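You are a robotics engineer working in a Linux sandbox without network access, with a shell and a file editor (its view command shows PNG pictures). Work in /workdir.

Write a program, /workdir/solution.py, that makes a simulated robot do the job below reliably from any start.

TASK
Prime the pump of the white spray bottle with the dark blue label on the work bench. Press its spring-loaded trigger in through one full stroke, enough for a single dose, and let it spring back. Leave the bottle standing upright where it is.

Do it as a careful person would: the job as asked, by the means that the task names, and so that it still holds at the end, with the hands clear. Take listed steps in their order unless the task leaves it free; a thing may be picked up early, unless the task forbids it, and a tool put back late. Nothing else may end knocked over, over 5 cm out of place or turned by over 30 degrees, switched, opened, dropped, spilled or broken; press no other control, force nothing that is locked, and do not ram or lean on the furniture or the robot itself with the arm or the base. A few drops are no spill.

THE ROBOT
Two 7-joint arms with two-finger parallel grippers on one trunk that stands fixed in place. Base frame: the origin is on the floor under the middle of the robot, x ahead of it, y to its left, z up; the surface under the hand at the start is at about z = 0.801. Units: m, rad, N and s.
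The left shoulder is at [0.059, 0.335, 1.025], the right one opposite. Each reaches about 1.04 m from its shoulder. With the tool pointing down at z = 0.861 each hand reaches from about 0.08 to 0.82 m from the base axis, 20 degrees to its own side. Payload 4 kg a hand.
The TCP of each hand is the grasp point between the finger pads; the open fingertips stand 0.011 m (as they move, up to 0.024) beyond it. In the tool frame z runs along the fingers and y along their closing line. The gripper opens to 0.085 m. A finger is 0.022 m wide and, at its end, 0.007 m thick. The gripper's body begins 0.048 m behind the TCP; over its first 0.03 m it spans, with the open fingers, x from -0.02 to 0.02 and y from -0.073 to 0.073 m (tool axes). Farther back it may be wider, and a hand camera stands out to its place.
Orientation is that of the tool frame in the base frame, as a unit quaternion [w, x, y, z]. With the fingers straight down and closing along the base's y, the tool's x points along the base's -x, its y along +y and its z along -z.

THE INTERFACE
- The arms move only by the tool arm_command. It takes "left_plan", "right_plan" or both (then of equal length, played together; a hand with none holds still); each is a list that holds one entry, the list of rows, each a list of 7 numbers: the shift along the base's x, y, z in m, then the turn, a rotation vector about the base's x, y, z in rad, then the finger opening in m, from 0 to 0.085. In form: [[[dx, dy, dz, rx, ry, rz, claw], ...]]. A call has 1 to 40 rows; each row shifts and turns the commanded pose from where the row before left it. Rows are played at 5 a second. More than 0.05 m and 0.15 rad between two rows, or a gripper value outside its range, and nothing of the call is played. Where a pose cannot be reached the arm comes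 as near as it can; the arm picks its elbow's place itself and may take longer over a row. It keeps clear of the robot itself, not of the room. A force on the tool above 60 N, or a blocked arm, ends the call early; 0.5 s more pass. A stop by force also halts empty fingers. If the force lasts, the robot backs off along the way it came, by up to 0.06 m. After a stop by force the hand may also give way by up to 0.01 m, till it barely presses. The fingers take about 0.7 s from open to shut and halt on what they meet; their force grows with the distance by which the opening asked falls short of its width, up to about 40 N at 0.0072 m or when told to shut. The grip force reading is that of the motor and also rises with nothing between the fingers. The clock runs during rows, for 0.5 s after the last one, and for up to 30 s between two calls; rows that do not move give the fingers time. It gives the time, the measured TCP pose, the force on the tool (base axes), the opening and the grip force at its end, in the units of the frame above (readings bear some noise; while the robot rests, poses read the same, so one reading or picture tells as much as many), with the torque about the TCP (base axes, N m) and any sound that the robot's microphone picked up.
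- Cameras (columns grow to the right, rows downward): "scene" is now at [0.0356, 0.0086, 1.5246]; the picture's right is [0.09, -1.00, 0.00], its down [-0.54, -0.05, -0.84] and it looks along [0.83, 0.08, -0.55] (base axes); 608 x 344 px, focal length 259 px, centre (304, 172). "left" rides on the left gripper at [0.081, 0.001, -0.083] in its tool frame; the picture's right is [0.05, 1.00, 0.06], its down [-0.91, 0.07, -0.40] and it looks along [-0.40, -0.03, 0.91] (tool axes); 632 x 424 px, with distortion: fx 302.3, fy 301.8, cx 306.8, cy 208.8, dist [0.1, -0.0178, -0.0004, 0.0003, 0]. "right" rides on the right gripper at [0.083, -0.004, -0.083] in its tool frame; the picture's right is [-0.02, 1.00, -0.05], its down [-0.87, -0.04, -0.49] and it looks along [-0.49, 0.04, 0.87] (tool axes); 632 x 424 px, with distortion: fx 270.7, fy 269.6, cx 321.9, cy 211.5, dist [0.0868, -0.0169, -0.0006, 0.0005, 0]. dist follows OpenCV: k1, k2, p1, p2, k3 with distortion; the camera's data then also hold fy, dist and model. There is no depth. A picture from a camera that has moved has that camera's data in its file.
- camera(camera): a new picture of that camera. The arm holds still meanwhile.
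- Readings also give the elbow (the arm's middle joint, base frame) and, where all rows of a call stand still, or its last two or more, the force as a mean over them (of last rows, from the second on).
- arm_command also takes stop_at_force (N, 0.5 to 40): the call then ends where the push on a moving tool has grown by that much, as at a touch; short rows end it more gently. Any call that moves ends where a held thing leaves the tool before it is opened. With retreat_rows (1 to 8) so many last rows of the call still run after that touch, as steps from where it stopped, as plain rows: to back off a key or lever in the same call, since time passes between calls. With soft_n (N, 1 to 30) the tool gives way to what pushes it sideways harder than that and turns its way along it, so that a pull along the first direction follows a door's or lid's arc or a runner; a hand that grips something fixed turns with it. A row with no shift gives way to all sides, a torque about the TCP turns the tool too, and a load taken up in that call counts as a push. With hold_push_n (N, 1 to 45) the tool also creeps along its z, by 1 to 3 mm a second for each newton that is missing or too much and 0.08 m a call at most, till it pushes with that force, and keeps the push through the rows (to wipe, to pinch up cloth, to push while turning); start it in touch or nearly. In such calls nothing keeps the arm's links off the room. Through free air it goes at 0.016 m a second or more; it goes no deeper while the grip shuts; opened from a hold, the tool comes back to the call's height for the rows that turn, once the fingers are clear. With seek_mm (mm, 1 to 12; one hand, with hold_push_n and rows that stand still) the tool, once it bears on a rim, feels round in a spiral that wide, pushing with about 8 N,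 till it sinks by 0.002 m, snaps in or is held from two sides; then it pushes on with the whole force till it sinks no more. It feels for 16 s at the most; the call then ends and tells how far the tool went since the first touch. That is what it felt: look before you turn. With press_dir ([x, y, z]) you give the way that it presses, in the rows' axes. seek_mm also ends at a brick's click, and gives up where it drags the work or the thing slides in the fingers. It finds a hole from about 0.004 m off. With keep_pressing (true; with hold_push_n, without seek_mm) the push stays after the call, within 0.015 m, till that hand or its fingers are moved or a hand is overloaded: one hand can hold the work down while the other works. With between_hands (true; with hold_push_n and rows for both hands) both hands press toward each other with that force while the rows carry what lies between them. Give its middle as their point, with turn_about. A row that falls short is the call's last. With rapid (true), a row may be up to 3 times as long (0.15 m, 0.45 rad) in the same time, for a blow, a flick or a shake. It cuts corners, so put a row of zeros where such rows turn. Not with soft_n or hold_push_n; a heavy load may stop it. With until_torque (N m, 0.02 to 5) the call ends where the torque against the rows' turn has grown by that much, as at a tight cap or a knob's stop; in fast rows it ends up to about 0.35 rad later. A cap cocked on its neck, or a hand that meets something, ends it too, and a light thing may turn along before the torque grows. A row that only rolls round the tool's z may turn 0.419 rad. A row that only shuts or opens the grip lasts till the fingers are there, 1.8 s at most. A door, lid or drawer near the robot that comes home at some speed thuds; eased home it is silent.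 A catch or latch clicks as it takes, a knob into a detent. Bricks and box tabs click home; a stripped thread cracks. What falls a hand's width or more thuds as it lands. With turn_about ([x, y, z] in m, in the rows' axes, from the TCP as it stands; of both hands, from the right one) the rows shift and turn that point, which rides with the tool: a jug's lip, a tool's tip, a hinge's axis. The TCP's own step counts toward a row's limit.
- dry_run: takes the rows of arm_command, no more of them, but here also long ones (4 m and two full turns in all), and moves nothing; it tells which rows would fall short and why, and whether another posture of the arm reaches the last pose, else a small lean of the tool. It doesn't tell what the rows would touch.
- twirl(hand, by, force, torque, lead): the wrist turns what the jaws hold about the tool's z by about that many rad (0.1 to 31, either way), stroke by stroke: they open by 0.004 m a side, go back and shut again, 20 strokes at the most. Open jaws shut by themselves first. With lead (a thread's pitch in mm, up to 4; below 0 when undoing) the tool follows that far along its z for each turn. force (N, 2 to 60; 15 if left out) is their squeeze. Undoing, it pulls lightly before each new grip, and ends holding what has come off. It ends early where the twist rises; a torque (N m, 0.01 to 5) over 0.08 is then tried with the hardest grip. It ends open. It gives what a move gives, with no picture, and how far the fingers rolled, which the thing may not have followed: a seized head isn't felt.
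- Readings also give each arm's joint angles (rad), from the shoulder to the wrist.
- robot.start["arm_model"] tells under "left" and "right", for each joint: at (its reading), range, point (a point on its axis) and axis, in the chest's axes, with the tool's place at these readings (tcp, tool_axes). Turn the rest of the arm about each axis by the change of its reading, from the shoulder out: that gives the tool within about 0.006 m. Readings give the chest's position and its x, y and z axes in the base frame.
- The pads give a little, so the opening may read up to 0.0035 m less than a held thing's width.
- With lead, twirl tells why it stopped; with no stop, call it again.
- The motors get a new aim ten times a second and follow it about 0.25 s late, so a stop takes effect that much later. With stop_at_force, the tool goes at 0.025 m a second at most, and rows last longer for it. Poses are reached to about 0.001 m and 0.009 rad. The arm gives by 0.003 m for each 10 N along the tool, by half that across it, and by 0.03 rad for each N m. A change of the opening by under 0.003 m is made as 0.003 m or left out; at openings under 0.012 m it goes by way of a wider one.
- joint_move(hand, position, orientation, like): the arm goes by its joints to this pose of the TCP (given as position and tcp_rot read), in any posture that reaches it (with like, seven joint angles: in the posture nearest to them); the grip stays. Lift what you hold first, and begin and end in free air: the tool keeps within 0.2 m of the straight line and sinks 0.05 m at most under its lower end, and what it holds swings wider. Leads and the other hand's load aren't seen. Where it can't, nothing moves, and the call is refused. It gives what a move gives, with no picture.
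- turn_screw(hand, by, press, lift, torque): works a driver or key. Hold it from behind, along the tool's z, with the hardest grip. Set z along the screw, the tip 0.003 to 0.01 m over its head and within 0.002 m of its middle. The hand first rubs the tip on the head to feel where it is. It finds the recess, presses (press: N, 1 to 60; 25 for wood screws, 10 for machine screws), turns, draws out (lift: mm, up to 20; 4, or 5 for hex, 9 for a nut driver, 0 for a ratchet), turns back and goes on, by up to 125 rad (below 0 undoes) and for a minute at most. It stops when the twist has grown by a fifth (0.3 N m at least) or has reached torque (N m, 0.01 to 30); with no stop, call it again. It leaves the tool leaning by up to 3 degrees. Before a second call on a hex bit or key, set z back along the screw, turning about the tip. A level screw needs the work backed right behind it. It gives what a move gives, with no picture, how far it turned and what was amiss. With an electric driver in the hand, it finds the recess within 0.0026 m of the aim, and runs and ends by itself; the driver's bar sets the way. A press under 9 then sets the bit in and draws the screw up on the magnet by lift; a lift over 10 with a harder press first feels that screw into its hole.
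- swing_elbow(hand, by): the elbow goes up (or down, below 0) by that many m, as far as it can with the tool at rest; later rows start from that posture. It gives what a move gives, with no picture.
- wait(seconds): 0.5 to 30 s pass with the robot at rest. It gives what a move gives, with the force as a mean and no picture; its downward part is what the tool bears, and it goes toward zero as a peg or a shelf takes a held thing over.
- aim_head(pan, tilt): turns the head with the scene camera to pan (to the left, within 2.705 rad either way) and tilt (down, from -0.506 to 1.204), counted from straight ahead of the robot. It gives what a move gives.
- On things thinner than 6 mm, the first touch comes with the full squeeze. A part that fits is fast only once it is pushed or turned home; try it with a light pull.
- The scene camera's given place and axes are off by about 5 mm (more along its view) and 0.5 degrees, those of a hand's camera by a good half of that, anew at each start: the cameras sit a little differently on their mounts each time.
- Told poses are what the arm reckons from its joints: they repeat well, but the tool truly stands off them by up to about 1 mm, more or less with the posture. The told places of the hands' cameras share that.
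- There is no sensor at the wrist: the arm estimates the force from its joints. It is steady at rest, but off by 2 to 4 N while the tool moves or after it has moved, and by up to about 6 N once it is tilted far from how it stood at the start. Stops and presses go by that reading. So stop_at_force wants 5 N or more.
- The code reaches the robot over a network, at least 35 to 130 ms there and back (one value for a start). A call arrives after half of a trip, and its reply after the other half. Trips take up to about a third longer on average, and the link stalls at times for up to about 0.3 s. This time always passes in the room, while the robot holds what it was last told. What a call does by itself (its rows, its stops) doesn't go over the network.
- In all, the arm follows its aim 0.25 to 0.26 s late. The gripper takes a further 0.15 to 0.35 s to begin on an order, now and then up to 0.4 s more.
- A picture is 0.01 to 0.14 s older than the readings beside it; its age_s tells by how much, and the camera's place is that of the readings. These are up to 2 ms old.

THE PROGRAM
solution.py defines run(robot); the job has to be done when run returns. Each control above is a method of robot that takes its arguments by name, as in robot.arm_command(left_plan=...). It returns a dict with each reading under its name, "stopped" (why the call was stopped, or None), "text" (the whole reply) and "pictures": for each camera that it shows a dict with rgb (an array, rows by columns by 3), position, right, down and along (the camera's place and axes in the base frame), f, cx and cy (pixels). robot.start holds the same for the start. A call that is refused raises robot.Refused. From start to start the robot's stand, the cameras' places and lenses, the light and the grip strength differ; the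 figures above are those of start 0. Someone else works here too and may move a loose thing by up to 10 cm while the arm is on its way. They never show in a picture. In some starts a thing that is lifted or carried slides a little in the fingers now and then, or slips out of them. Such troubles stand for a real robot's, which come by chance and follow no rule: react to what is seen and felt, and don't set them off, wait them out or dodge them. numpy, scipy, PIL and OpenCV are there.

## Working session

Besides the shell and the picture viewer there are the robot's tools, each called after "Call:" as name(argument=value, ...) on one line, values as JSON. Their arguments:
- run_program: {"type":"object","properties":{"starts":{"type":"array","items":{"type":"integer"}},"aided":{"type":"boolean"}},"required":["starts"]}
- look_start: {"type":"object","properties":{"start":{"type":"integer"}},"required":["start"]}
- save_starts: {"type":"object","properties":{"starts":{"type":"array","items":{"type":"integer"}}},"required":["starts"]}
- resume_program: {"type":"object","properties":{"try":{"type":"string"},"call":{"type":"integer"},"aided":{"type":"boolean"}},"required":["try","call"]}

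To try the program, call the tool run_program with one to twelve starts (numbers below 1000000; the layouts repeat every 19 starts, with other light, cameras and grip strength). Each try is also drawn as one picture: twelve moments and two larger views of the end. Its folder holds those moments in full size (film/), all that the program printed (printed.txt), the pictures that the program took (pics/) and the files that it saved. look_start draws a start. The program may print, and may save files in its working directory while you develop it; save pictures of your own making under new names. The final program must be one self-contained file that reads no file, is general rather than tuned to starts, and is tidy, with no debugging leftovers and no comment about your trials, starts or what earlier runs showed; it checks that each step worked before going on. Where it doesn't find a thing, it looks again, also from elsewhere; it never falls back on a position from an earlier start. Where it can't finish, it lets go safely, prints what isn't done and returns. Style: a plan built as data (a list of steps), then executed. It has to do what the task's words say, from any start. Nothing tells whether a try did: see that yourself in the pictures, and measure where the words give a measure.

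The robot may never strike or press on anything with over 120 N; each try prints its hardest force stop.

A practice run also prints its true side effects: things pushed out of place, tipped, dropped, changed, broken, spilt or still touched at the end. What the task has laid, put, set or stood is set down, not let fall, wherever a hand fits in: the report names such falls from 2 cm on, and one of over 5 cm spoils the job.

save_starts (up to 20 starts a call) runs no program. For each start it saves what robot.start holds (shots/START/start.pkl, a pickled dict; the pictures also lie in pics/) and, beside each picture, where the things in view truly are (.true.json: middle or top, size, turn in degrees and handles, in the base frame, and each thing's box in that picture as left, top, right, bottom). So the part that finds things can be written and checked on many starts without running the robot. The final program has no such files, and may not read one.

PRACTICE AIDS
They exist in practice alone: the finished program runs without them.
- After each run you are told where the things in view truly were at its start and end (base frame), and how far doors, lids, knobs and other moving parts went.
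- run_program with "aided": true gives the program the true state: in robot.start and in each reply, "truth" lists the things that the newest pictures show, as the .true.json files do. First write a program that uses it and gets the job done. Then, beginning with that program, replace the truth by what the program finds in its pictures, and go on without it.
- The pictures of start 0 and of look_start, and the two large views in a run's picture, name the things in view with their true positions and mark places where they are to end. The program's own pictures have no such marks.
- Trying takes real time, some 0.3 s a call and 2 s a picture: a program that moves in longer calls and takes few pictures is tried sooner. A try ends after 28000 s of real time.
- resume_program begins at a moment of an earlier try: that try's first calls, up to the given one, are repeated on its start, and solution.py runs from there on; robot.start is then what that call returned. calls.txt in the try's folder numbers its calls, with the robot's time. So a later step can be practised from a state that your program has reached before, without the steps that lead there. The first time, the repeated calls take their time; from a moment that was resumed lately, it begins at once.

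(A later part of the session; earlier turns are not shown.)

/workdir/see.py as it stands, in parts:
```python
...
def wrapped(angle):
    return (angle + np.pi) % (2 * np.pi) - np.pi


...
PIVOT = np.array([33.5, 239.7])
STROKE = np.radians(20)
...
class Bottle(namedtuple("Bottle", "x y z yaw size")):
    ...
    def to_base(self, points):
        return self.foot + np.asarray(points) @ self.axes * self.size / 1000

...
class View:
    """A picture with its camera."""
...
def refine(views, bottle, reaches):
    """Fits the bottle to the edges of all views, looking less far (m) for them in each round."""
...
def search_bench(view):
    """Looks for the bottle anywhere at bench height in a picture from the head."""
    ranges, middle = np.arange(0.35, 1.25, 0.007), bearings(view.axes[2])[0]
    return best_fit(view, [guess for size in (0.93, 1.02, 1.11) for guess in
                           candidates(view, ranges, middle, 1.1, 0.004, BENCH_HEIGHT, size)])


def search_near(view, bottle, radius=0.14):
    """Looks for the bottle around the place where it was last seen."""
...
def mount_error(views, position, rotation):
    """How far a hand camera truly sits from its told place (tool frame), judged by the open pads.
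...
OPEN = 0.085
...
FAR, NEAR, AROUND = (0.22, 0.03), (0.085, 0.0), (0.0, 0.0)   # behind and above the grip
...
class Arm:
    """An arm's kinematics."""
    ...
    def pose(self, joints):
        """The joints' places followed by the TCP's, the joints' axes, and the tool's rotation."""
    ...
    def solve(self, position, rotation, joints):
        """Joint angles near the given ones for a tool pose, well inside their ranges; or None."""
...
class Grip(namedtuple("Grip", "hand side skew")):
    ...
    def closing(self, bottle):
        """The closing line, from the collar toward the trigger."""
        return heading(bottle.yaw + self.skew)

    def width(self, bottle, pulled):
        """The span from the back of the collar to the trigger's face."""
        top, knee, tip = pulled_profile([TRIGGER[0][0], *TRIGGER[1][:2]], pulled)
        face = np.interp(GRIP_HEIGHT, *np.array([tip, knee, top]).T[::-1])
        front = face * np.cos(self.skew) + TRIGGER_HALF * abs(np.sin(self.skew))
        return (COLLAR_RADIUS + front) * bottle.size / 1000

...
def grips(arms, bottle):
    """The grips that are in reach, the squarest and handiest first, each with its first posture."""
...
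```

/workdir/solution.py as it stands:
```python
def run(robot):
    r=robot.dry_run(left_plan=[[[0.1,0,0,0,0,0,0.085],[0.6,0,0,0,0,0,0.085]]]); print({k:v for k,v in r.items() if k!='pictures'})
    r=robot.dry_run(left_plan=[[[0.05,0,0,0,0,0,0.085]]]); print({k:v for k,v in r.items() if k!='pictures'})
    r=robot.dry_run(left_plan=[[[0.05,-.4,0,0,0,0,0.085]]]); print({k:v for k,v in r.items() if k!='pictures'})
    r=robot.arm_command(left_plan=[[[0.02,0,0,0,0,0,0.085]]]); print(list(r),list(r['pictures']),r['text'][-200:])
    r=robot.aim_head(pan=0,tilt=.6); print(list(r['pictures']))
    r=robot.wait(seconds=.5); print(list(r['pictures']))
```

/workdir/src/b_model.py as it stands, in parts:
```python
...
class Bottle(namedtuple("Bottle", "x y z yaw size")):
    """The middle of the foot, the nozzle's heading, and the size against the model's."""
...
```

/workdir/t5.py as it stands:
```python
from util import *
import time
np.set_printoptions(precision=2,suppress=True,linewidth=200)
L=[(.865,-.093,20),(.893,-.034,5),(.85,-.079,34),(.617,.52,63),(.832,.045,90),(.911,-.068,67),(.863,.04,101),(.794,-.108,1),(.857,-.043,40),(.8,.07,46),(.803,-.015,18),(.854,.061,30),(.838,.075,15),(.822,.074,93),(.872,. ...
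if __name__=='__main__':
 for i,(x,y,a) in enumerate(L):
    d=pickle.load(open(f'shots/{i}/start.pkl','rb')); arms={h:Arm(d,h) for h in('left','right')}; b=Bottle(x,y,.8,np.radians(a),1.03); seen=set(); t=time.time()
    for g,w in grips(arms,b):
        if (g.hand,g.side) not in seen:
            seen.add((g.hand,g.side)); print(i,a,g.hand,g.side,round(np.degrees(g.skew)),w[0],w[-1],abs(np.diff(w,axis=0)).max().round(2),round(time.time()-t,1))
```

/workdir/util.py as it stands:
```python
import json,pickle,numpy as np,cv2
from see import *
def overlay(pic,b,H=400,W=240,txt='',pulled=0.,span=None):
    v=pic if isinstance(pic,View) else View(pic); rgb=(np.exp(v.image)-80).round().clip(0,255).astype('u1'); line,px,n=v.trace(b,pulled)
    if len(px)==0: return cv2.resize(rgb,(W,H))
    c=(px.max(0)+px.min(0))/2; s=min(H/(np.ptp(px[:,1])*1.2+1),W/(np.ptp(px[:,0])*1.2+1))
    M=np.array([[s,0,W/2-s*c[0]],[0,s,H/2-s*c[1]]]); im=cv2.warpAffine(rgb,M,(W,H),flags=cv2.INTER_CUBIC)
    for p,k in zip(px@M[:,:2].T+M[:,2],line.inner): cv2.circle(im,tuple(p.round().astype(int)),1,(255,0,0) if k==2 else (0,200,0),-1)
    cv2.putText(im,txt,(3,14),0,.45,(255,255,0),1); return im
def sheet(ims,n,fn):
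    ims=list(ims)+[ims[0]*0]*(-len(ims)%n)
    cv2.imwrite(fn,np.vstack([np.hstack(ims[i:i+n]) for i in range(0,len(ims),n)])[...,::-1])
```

```bash
cd /workdir; cat > src/f_job.py <<'E'
# ---------------------------------------------------------------------------------------------
# The job.

HANDS = {"left": 1, "right": -1}
CLEAR_HEIGHT = 1.2           # a tool at this height passes over the bottle
TOP_PARTS = ["collar", "head", "nozzle", "trigger"]
GOOD_MATCH = 0.47


class Failure(Exception):
    """A step did not work."""


class Job:
    def __init__(self, robot):
        self.robot, self.state = robot, robot.start
        self.arms = {hand: Arm(robot.start, hand) for hand in HANDS}
        self.pad_views = {hand: [View(robot.start["pictures"][hand])] for hand in HANDS}
        self.mounts = {}
        self.bottle = self.grip = None
        self.views = []

    # Moving and looking.

    def call(self, control, **arguments):
        self.state = getattr(self.robot, control)(**arguments)
        if self.state["stopped"]:
            raise Failure(f"the arm was stopped ({self.state['stopped']})")

    def tool(self, hand):
        rotation = Rotation.from_quat(np.roll(self.state[hand + "_tcp_rot"], -1))
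        return np.array(self.state[hand + "_position"]), rotation.as_matrix()

    def play(self, hand, rows):
        for first in range(0, len(rows), 40):
            self.call("arm_command", **{hand + "_plan": [np.array(rows[first:first + 40]).tolist()]})

    def move(self, hand, position, rotation, pace=0.03):
        """A straight move with the hand open; gives how far it fell short."""
        here, turned = self.tool(hand)
        shift, turn = position - here, Rotation.from_matrix(rotation @ turned.T).as_rotvec()
        count = int(max(np.linalg.norm(shift) / pace, np.linalg.norm(turn) / 0.08)) + 1
        self.play(hand, [[*shift / count, *turn / count, OPEN]] * count + [[0] * 6 + [OPEN]])
        here, turned = self.tool(hand)
        return np.linalg.norm(position - here) + 0.05 * Rotation.from_matrix(rotation @ turned.T).magnitude()

    def take_posture(self, hand, joints):
        points, _, rotation = self.arms[hand].pose(joints)
        self.call("joint_move", hand=hand, position=points[-1].tolist(), like=joints.tolist(),
                  orientation=np.roll(Rotation.from_matrix(rotation).as_quat(), 1).tolist())

    def go(self, station, pace=0.02):
        grip, bottle = self.grip, self.bottle
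        if self.move(grip.hand, grip.position(bottle, station), grip.rotation(bottle), pace) > 0.005:
            raise Failure("the hand did not get to its place")

    def look(self):
        """A view from the working hand, corrected for how its camera sits."""
        hand = self.grip.hand
        view = View(self.robot.camera(camera=hand)["pictures"][hand])
        position, rotation = self.tool(hand)
        if hand not in self.mounts:
            shift, match = mount_error(self.pad_views[hand] + [view], position, rotation)
            self.mounts[hand] = shift * (match > 0.4)
        view.eye += rotation @ self.mounts[hand]
        return view

    def look_again(self):
        """Adds a view to the fit, which holds only if the bottle has stayed where it was."""
        self.views.append(self.look())
        bottle = refine(self.views, self.bottle, (0.012, 0.008, 0.005, 0.003, 0.002, 0.0015))
        if min(view.match(bottle, TOP_PARTS) for view in self.views) < GOOD_MATCH:
            raise Failure("the bottle is no longer where it was seen")
        self.bottle = bottle

    # The steps.

    def find_bottle(self):
        self.bottle, match = search_bench(View(self.robot.start["pictures"]["scene"]))

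    def come_beside(self):
        self.grip, way = next(grips(self.arms, self.bottle))
        for hand, side in HANDS.items():
            position, rotation = self.tool(hand)
            self.move(hand, np.r_[position[:2], CLEAR_HEIGHT], rotation)
            if hand != self.grip.hand:
                self.move(hand, np.array([0.4, 0.45 * side, CLEAR_HEIGHT]), rotation)
        self.take_posture(self.grip.hand, way[0] - 0.2 * np.eye(7)[1])
        self.take_posture(self.grip.hand, way[0])
        self.go(FAR)

    def measure(self):
        self.views = [self.look()]
        self.bottle, match = search_near(self.views[0], self.bottle)
        if match < GOOD_MATCH:
            raise Failure("the hand's camera does not show the bottle")
        self.go(NEAR)
        self.look_again()

    def straddle(self):
        self.go(NEAR)
        self.go(AROUND, 0.012)
        self.look_again()
        self.go(AROUND)


def run(robot):
    j = Job(robot)
    for step in (j.find_bottle, j.come_beside, j.measure, j.straddle):
        step()
        report(j, step.__name__)
    g, b = j.grip, j.bottle
    h = g.hand
    rest, full = g.width(b, 0), g.width(b, STROKE)
    print('rest', rest, 'full', full)
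    prev = rest
    for w in list(np.arange(rest + 0.0062, full - 0.011, -0.0031)) + [0, full, rest-.003, rest + 0.008]:
        now = np.clip(w + 0.001, full, rest)
        j.play(h, [[0] * 6 + [w], [*g.closing(b) * (now - prev) / 2, 0, 0, 0, w], [0] * 6 + [w]]); prev = now
        v = j.look()
        A = np.arange(-4, 26, 1.0); sc = [v.match(b, ['trigger'], np.radians(a)) for a in A]
        print(round(w, 4), j.state[h + '_gripper_width'], j.state[h + '_grip_force'], j.state[h + '_force'], 'seen', A[np.argmax(sc)], round(max(sc), 2), brief())
    j.go(AROUND); j.go(NEAR); j.look(); j.go(FAR); j.look()
    report(j, 'end')
E
cat > src/z_dev.py <<'E'


import pickle
np.set_printoptions(precision=4, suppress=True, linewidth=200)
TRUTH = {}; LOG = []
def brief():
    t = TRUTH.get('spray bottle trigger', {}); b = TRUTH.get('spray bottle', {})
    return t.get('now'), t.get('pivot'), b.get('centre'), b.get('yaw'), b.get('tilt'), b.get('foot_top_z')
def report(j, name):
    b = j.bottle
    if b is None: return
    s = f"#{name} t={j.state['time']} b={np.array(b[:3])} {np.degrees(b.yaw):.1f} {b.size:.3f} m={[round(v.match(b, TOP_PARTS), 2) for v in j.views]}"
    t = TRUTH.get('spray bottle trigger')
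    if t: s += f" err={((b.to_base([PIVOT[0], 0, PIVOT[1]]) - t['pivot']) * 1e3).round(1)} {np.degrees(wrapped(b.yaw + np.pi / 2 - np.arctan2(t['axis'][1], t['axis'][0]))):.1f}"
    if j.grip: s += f" {j.grip.hand} {j.grip.side} {np.degrees(j.grip.skew):.0f} q={np.round(j.state[j.grip.hand + '_joint angles'], 1)}"
    LOG.append(('step', name, tuple(b), dict(j.mounts)))
    print(s)
class Spy:
    def __init__(s, r): s.r = r; s.start = r.start; s.Refused = r.Refused
    def __getattr__(s, n):
        def f(**k):
            r = getattr(s.r, n)(**k)
            for t in r.get('truth', []): TRUTH[t['name']] = t
            if n == 'camera': LOG.append(('pic', k['camera'], r['pictures'][k['camera']], dict(TRUTH)))
            for key in r:
                if 'sound' in key or 'heard' in key: print('#', key, r[key])
            return r
        return f
_run = run
def run(robot):
    try: _run(Spy(robot))
    finally: pickle.dump(LOG, open('log.pkl', 'wb'))
E
cat > mk.sh <<'E'
cat src/[a-f]_*.py > see.py
if [ "$1" = final ]; then cp see.py solution.py; else cat see.py src/z_dev.py > solution.py; fi
E
sh mk.sh
```

```text
(no output)
```

Call:
run_program(starts=[4,1], aided=true)

```text
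start 4: the program crashed; ended at 10 s after 4 calls; force stops 0; side effects: none; picture: runs/005_start4/film.png
truly, at the start (base frame, m): blunt pencil middle [0.684, -0.171, 0.796], turned -111.0 degrees; rechargeable cell middle [0.552, -0.406, 0.799], turned -44.0 degrees; card in a pouch middle [0.645, -0.35, 0.793], turned -44.0 degrees; rechargeable cell middle [0.527, -0.432, 0.799], turned -44.0 degrees; rechargeable cell middle [0.503, -0.458, 0.799], turned -44.0 degrees; blunt pencil middle [0.74, -0.203, 0.796], turned -137.0 degrees; blunt pencil middle [0.76, -0.225, 0.796], turned -134.0 degrees; alkaline cell middle [0.478, -0.484, 0.799], turned -44.0 degrees; alkaline cell middle [0.453, -0.51, 0.799], turned -44.0 degrees; cell test key middle [0.559, -0.531, 0.816], slid to -0.0 (shut 0.0, open 0.003); badge picture middle [0.795, -0.099, 0.793], turned -118.0 degrees; cell tester middle [0.587, -0.53, 0.802], turned -134.0 degrees; card in a pouch middle [0.826, -0.247, 0.793], turned -44.0 degrees; badge picture middle [0.857, -0.14, 0.793], turned -105.0 degrees; spray bottle middle [0.832, 0.045, 0.923], turned -90.0 degrees; laminator switch middle [0.878, -0.379, 0.871], slid to 0.0 (shut 0.0, open 0.024)
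truly, at the end (base frame, m): alkaline cell middle [0.453, -0.51, 0.799], turned -44.0 degrees; alkaline cell middle [0.478, -0.484, 0.799], turned -44.0 degrees; rechargeable cell middle [0.503, -0.458, 0.799], turned -44.0 degrees; rechargeable cell middle [0.527, -0.432, 0.799], turned -44.0 degrees; cell test key middle [0.559, -0.531, 0.816], slid to -0.0 (shut 0.0, open 0.003); ink pad middle [0.283, -0.545, 0.798], turned -134.0 degrees; rechargeable cell middle [0.552, -0.406, 0.799], turned -44.0 degrees; mobile phone middle [0.427, -0.626, 0.797], turned -128.0 degrees; cell tester middle [0.587, -0.53, 0.802], turned -134.0 degrees
truly, parts that move: cell test key slides from 0 (shut) to 3 (open) mm: -0 at the start, -0 to -0 on the way, -0 at the end; laminator switch slides from 0 (shut) to 24 (open) mm: 0 at the start, 0 to 0 on the way, 0 at the end
#find_bottle t=0.0 b=[0.8255 0.05   0.8006] 89.1 0.980 m=[]
Traceback (most recent call last):
  File "solution.py", line 647, in run
    try: _run(Spy(robot))
         ~~~~^^^^^^^^^^^^
  File "solution.py", line 602, in run
    step()
    ~~~~^^
  File "solution.py", line 580, in come_beside
    self.take_posture(self.grip.hand, way[0] - 0.2 * np.eye(7)[1])
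    ~~~~~~~~~~~~~~~~~^^^^^^^^^^^^^^^^^^^^^^^^^^^^^^^^^^^^^^^^^^^^^
  File "solution.py", line 541, in take_posture
    self.call("joint_move", hand=hand, position=points[-1].tolist(), like=joints.tolist(),
    ~~~~~~~~~^^^^^^^^^^^^^^^^^^^^^^^^^^^^^^^^^^^^^^^^^^^^^^^^^^^^^^^^^^^^^^^^^^^^^^^^^^^^^
  File "solution.py", line 518, in call
    self.state = getattr(self.robot, control)(**arguments)
                 ~~~~~~~~~~~~~~~~~~~~~~~~~~~~^^^^^^^^^^^^^
  File "solution.py", line 638, in f
    r = getattr(s.r, n)(**k)
Refused: it found no way there; nothing moved

start 1: the program crashed; ended at 38 s after 20 calls; force stops 0; side effects: spray cleaner is still touched; spray cleaner trigger is still touched; picture: runs/005_start1/film.png
truly, at the start (base frame, m): rechargeable cell middle [0.578, -0.476, 0.815], turned -47.0 degrees; rechargeable cell middle [0.552, -0.501, 0.815], turned -47.0 degrees; card in a pouch middle [0.673, -0.426, 0.809], turned -47.0 degrees; rechargeable cell middle [0.525, -0.526, 0.815], turned -47.0 degrees; blunt pencil middle [0.745, -0.231, 0.812], turned -166.0 degrees; alkaline cell middle [0.499, -0.55, 0.815], turned -47.0 degrees; blunt pencil middle [0.774, -0.294, 0.812], turned -135.0 degrees; alkaline cell middle [0.473, -0.575, 0.815], turned -47.0 degrees; blunt pencil middle [0.802, -0.315, 0.812], turned -130.0 degrees; cell test key middle [0.577, -0.601, 0.831], slid to -0.0 (shut 0.0, open 0.003); cell tester middle [0.606, -0.602, 0.818], turned -137.0 degrees
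truly, at the end (base frame, m): spray bottle trigger middle [0.924, -0.031, 1.044], turned to -0.0 degrees (shut 0.0, open 20.0); spray bottle middle [0.886, -0.034, 0.949], turned -175.0 degrees; expired card middle [0.971, -0.101, 0.809], turned -130.0 degrees; expired card middle [1.012, -0.009, 0.809], turned -173.0 degrees; badge picture middle [0.912, -0.166, 0.809], turned -148.0 degrees; badge picture middle [0.867, -0.201, 0.809], turned -132.0 degrees; badge shell middle [1.028, -0.191, 0.81], turned 174.0 degrees; card divider middle [1.101, -0.1, 0.809], turned -137.0 degrees; expired card middle [1.111, 0.045, 0.809], turned -143.0 degrees; blunt pencil middle [0.745, -0.231, 0.812], turned -166.0 degrees; badge shell middle [0.951, -0.274, 0.81], turned -111.0 degrees; blunt pencil middle [0.774, -0.294, 0.812], turned -135.0 degrees; blunt pencil middle [0.802, -0.315, 0.812], turned -130.0 degrees; card in a pouch middle [0.86, -0.333, 0.809], turned -47.0 degrees; card divider middle [1.223, 0.024, 0.809], turned -144.0 degrees; sharpener crank middle [1.146, -0.31, 0.881], turned to 0.0 degrees (shut 0.0, open 360.0)
truly, parts that move: cell test key slides from 0 (shut) to 3 (open) mm: -0 at the start, -0 to -0 on the way, -0 at the end; spray bottle trigger turns from 0 (shut) to 20 (open) degrees: -0 at the start, -0 to -0 on the way, -0 at the end; sharpener crank turns from 0 (shut) to 360 (open) degrees: 0 at the start, 0 to 0 on the way, 0 at the end
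#find_bottle t=0.0 b=[ 0.8931 -0.0337  0.8033] 4.7 1.095 m=[]
#come_beside t=22.9 b=[ 0.8931 -0.0337  0.8033] 4.7 1.095 m=[] left 1 20 q=[-0.4  1.1 -0.4  1.   1.7 -1.2 -1. ]
#measure t=26.3 b=[ 0.8833 -0.0353  0.8051] 5.9 1.088 m=[0.8, 0.83] err=[-0.5 -1.6 -1.2] 0.8 left 1 20 q=[-0.1  1.2 -0.4  0.9  1.6 -1.  -1. ]
#straddle t=31.3 b=[ 0.8839 -0.0353  0.8053] 5.8 1.086 m=[0.77, 0.82, 0.8] err=[ 0.  -1.6 -1.5] 0.6 left 1 20 q=[ 0.   1.4 -0.3  0.5  1.7 -0.9 -1.2]
rest 0.06441275641431447 full 0.053933565926512564
0.0706 0.071 0.1 [0.7, 0.9, -2.3] seen 0.0 0.86 (-0.0, [0.92, -0.03, 1.067], [0.886, -0.034, 0.949], -175.0, 0, [0.808, 1.09])
0.0675 0.0672 0.0 [0.8, 0.9, -2.2] seen 0.0 0.83 (-0.0, [0.92, -0.03, 1.067], [0.886, -0.034, 0.949], -175.0, 0, [0.808, 1.09])
0.0644 0.0643 0.4 [0.3, 1.0, -2.0] seen 0.0 0.86 (-0.0, [0.92, -0.03, 1.067], [0.886, -0.034, 0.949], -175.0, 0, [0.808, 1.09])
Traceback (most recent call last):
  File "solution.py", line 647, in run
    try: _run(Spy(robot))
         ~~~~^^^^^^^^^^^^
  File "solution.py", line 611, in run
    j.play(h, [[0] * 6 + [w], [*g.closing(b) * (now - prev) / 2, 0, 0, 0, w], [0] * 6 + [w]]); prev = now
    ~~~~~~^^^^^^^^^^^^^^^^^^^^^^^^^^^^^^^^^^^^^^^^^^^^^^^^^^^^^^^^^^^^^^^^^^^^^^^^^^^^^^^^^^^
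  File "solution.py", line 528, in play
    self.call("arm_command", **{hand + "_plan": [np.array(rows[first:first + 40]).tolist()]})
    ~~~~~~~~~^^^^^^^^^^^^^^^^^^^^^^^^^^^^^^^^^^^^^^^^^^^^^^^^^^^^^^^^^^^^^^^^^^^^^^^^^^^^^^^^
  File "solution.py", line 520, in call
    raise Failure(f"the arm was stopped ({self.state['stopped']})")
<run_path>.Failure: the arm was stopped (stopped in row 3 (left hand): the held thing left the tool; the commanded pose is now the measured one)
```

View /workdir/runs/005_start1/film.png

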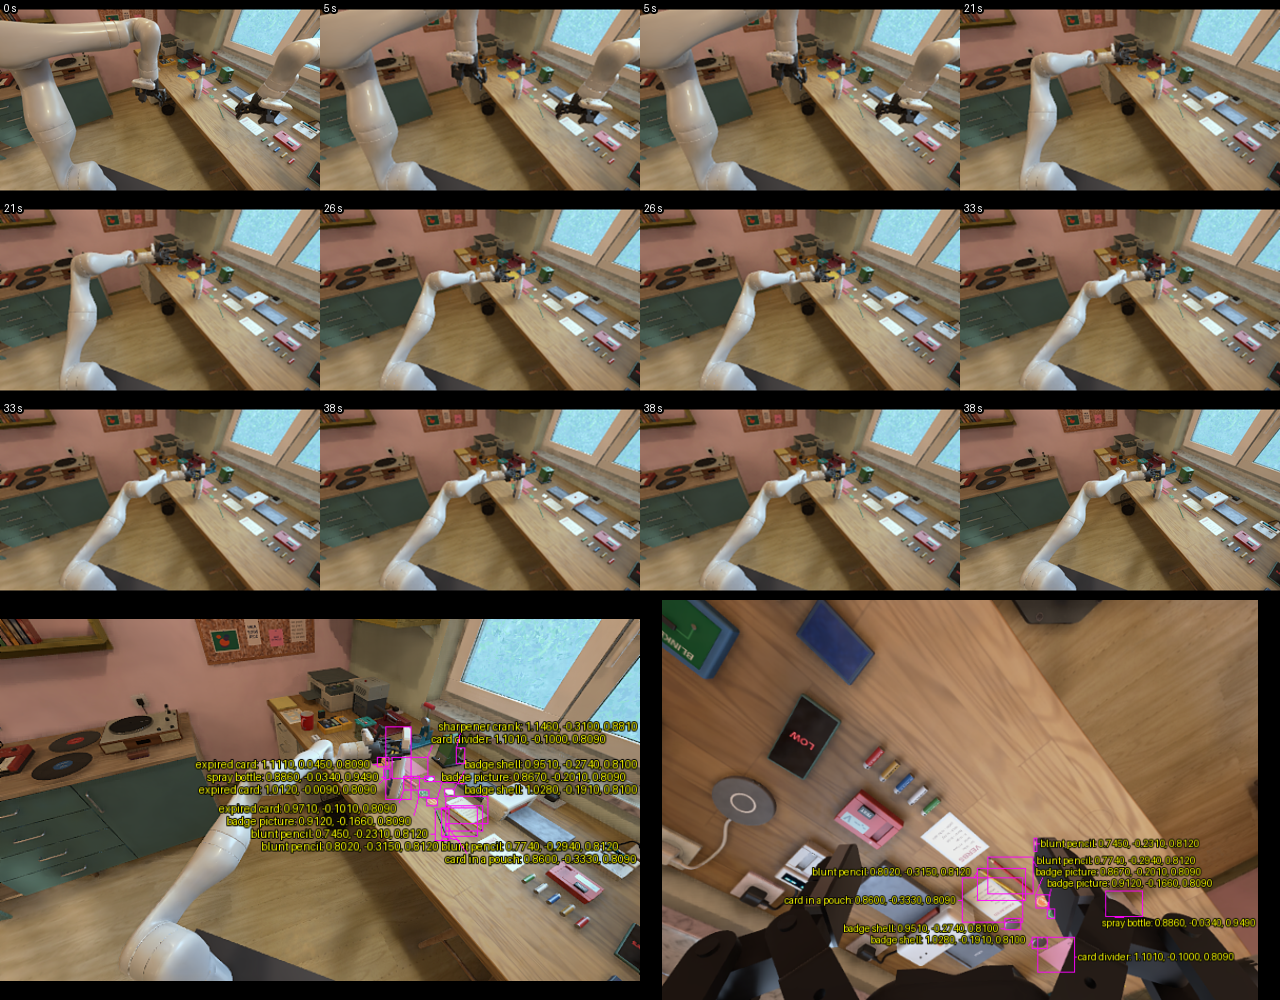

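```bash
cd /workdir; python3 - <<'E'
s=open('src/f_job.py').read()
a=s.index('    def take_posture'); b=s.index('    def go(')
s=s[:a]+'''    def take_posture(self, hand, goal):
        """A move by the joints, in legs short enough for the tool to keep near a straight line."""
        now = np.array(self.state[hand + "_joint angles"])
        for joints in np.linspace(now, goal, int(abs(goal - now)[:6].max() / 1.1) + 2)[1:]:
            points, _, rotation = self.arms[hand].pose(joints)
            self.call("joint_move", hand=hand, position=points[-1].tolist(), like=joints.tolist(),
                      orientation=np.roll(Rotation.from_matrix(rotation).as_quat(), 1).tolist())

'''+s[b:]
s=s.replace("        j.play(h, [[0] * 6 + [w], [*g.closing(b) * (now - prev) / 2, 0, 0, 0, w], [0] * 6 + [w]]); prev = now","""        try: j.play(h, [[0] * 6 + [w], [*g.closing(b) * (now - prev) / 2, 0, 0, 0, w], [0] * 6 + [w]])
        except Failure as e: print(str(e)[20:75])
        prev = now""")
open('src/f_job.py','w').write(s)
E
sh mk.sh
cat > t6.py <<'E'
from t5 import *
for i,(x,y,a) in enumerate(L):
    d=pickle.load(open(f'shots/{i}/start.pkl','rb')); arms={h:Arm(d,h) for h in('left','right')}; b=Bottle(x,y,.8,np.radians(a),1.03)
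    g,w=next(grips(arms,b)); A=arms[g.hand]; q=np.array(d[g.hand+'_joint angles']); P,_,R=A.pose(q); q=A.solve(np.r_[P[-1,:2],1.2],R,q)
    if q is None: print(i,'noq'); continue
    T=np.array([A.pose(k)[0][-1] for k in np.linspace(q,w[0]-.2*np.eye(7)[1],30)])
    print(i,g.hand,q,'minz',T[:,2].min().round(2),T[:,2].max().round(2),'dist top',np.linalg.norm(T-b.to_base(260*UP),axis=1).min().round(2),T[-1])
E
python3 t6.py
```

```text
0 noq
1 left [-0.41  0.37 -1.26  1.14  0.37  1.86  2.43] minz 1.16 1.29 dist top 0.24 [0.8  0.16 1.16]
2 left [ 0.15  0.39 -0.63  0.95  0.24  1.86  2.46] minz 1.14 1.2 dist top 0.22 [0.73 0.11 1.14]
3 left [-0.09  0.21  0.65  1.16 -0.13  1.81 -2.45] minz 1.09 1.21 dist top 0.22 [0.42 0.62 1.11]
4 left [-0.14  0.22 -0.68  1.16  0.14  1.8   2.65] minz 1.14 1.2 dist top 0.22 [0.6  0.07 1.16]
5 left [ 0.21  0.35 -0.48  0.97  0.17  1.85  2.53] minz 1.1 1.2 dist top 0.21 [0.7  0.03 1.17]
6 right [-0.29  0.3  -0.99  1.13  0.26  1.83  2.53] minz 1.14 1.2 dist top 0.24 [0.63 0.01 1.17]
7 left [ 0.16  0.31 -0.48  1.02  0.15  1.84  2.56] minz 1.11 1.2 dist top 0.19 [0.76 0.11 1.14]
8 noq
9 left [ 2.25 -0.38  1.44  1.31  0.4   1.86  2.44] minz 0.96 1.25 dist top 0.16 [0.65 0.23 1.09]
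10 left [ 0.1   0.37 -0.66  0.98  0.23  1.86  2.48] minz 1.15 1.27 dist top 0.23 [0.74 0.2  1.15]
11 left [-0.08  0.24 -0.65  1.13  0.15  1.81  2.63] minz 1.14 1.24 dist top 0.23 [0.74 0.25 1.14]
12 noq
13 noq
14 noq
15 noq
16 left [ 0.17  0.25 -0.35  1.09  0.09  1.81  2.65] minz 1.12 1.2 dist top 0.21 [0.68 0.22 1.13]
17 left [-0.27  0.35 -1.08  1.11  0.32  1.84  2.46] minz 1.14 1.2 dist top 0.22 [0.71 0.2  1.14]
18 noq
```

Call:
run_program(starts=[0], aided=true)

```text
start 0: the program ran to its end; ended at 63 s after 46 calls; force stops 0; side effects: none; picture: runs/006_start0/film.png
truly, at the start (base frame, m): blunt pencil middle [0.703, -0.334, 0.804], turned -126.0 degrees
truly, at the end (base frame, m): spray bottle trigger middle [0.889, -0.072, 1.012], turned to -0.0 degrees (shut 0.0, open 20.0); spray bottle middle [0.857, -0.085, 0.927], turned -158.0 degrees; expired card middle [1.064, 0.02, 0.801], turned -143.0 degrees; expired card middle [0.997, -0.09, 0.801], turned -112.0 degrees; expired card middle [0.947, -0.175, 0.801], turned -140.0 degrees; badge picture middle [0.839, -0.22, 0.801], turned -81.0 degrees; rechargeable cell middle [0.505, -0.55, 0.808], turned -48.0 degrees; rechargeable cell middle [0.478, -0.574, 0.808], turned -48.0 degrees; rechargeable cell middle [0.532, -0.527, 0.808], turned -48.0 degrees; alkaline cell middle [0.451, -0.598, 0.808], turned -48.0 degrees; badge picture middle [0.902, -0.221, 0.801], turned -91.0 degrees; alkaline cell middle [0.424, -0.622, 0.808], turned -48.0 degrees; expired card middle [1.162, 0.082, 0.801], turned -105.0 degrees; cell test key middle [0.528, -0.652, 0.824], slid to -0.0 (shut 0.0, open 0.003)
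truly, parts that move: cell test key slides from 0 (shut) to 3 (open) mm: -0 at the start, -0 to -0 on the way, -0 at the end; spray bottle trigger turns from 0 (shut) to 20 (open) degrees: -0 at the start, -0 to 20 on the way, -0 at the end
#find_bottle t=0.0 b=[ 0.8653 -0.0929  0.8005] 19.6 0.978 m=[]
#come_beside t=24.0 b=[ 0.8653 -0.0929  0.8005] 19.6 0.978 m=[] left 1 4 q=[-0.3  1.1 -0.4  1.2  1.7 -1.1 -0.8]
#measure t=27.4 b=[ 0.8539 -0.0903  0.7998] 19.6 0.973 m=[0.77, 0.82] err=[ 0.6 -0.4  0. ] 0.2 left 1 4 q=[-0.1  1.3 -0.4  1.   1.6 -1.  -0.9]
#straddle t=32.1 b=[ 0.8536 -0.0891  0.8018] 19.0 0.964 m=[0.77, 0.79, 0.79] err=[ 0.2  0.4 -0.1] -0.4 left 1 4 q=[ 0.1  1.4 -0.4  0.6  1.6 -0.9 -1.1]
rest 0.058218943006115347 full 0.04833904962903923
0.0644 0.0644 0.0 [1.1, -3.0, 0.3] seen 0.0 0.82 (-0.0, [0.884, -0.079, 1.033], [0.856, -0.089, 0.927], -161.0, 0, [0.801, 1.053])
0.0613 0.0612 0.1 [1.0, -3.0, 0.3] seen 0.0 0.82 (-0.0, [0.884, -0.079, 1.033], [0.856, -0.089, 0.927], -161.0, 0, [0.801, 1.053])
0.0582 0.0588 1.5 [1.6, -2.5, 0.5] seen 0.0 0.83 (-0.0, [0.885, -0.079, 1.033], [0.856, -0.089, 0.927], -161.0, 0, [0.801, 1.053])
# heard click
0.0551 0.0553 9.5 [0.8, -2.3, -0.8] seen 3.0 0.62 (6.8, [0.886, -0.079, 1.034], [0.859, -0.088, 0.928], -161.0, 1, [0.8, 1.055])
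# heard click
0.052 0.0524 10.2 [1.4, -2.1, 0.9] seen 11.0 0.53 (11.3, [0.884, -0.08, 1.036], [0.86, -0.087, 0.929], -161.0, 3, [0.8, 1.058])
# heard click
0.0489 0.048 11.2 [2.2, -1.9, 1.4] seen 21.0 0.39 (18.5, [0.885, -0.082, 1.037], [0.862, -0.088, 0.929], -162.0, 4, [0.799, 1.059])
0.0458 0.0468 19.6 [3.0, -1.4, 0.9] seen 23.0 0.47 (20.0, [0.885, -0.081, 1.037], [0.862, -0.087, 0.929], -162.0, 4, [0.799, 1.059])
0.0427 0.0468 20.2 [3.1, -1.3, 0.8] seen 23.0 0.46 (20.0, [0.885, -0.082, 1.037], [0.862, -0.087, 0.929], -162.0, 4, [0.799, 1.059])
0.0396 0.0468 37.7 [2.2, -1.5, 0.5] seen 25.0 0.4 (20.0, [0.884, -0.082, 1.037], [0.862, -0.088, 0.93], -161.0, 4, [0.799, 1.06])
0 0.0468 37.8 [2.1, -1.6, 0.3] seen 25.0 0.41 (20.0, [0.884, -0.082, 1.037], [0.862, -0.088, 0.93], -161.0, 4, [0.799, 1.06])
# heard click
0.0483 0.0472 30.9 [1.4, -1.7, 1.3] seen 23.0 0.49 (20.0, [0.885, -0.081, 1.036], [0.861, -0.088, 0.929], -161.0, 3, [0.8, 1.058])
0.0552 0.0549 9.4 [0.7, -1.3, 3.2] seen 7.0 0.84 (8.9, [0.885, -0.078, 1.034], [0.857, -0.087, 0.928], -159.0, 1, [0.8, 1.055])
0.0662 0.0664 0.0 [-0.3, -1.8, -0.3] seen -4.0 0.0 (-0.0, [0.886, -0.074, 1.033], [0.857, -0.085, 0.927], -158.0, 0, [0.801, 1.053])
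#end t=62.6 b=[ 0.8536 -0.0891  0.8018] 19.0 0.964 m=[0.77, 0.79, 0.79] err=[-1.8 -4.6 -0.1] -2.7 left 1 4 q=[-0.3  1.1 -0.4  1.2  1.7 -1.1 -0.8]
```

```bash
cd /workdir; cat > show.py <<'E'
from util import *
import sys
L=pickle.load(open(f'runs/{sys.argv[1]}/log.pkl','rb')); P=[l for l in L if l[0]=='pic']; b=Bottle(*[l for l in L if l[0]=='step'][-1][2])
ims=[]
for i in map(int,sys.argv[2:]):
    im=cv2.resize(P[i][2]['rgb'][60:,130:520],None,fx=1.4,fy=1.4,interpolation=cv2.INTER_CUBIC); ims.append((255*(im/255)**.75).astype('u1'))
sheet(ims,3,'v/a.png')
E
python3 show.py 006_start0 2 5 6 7 9 15
```

```text
(no output)
```

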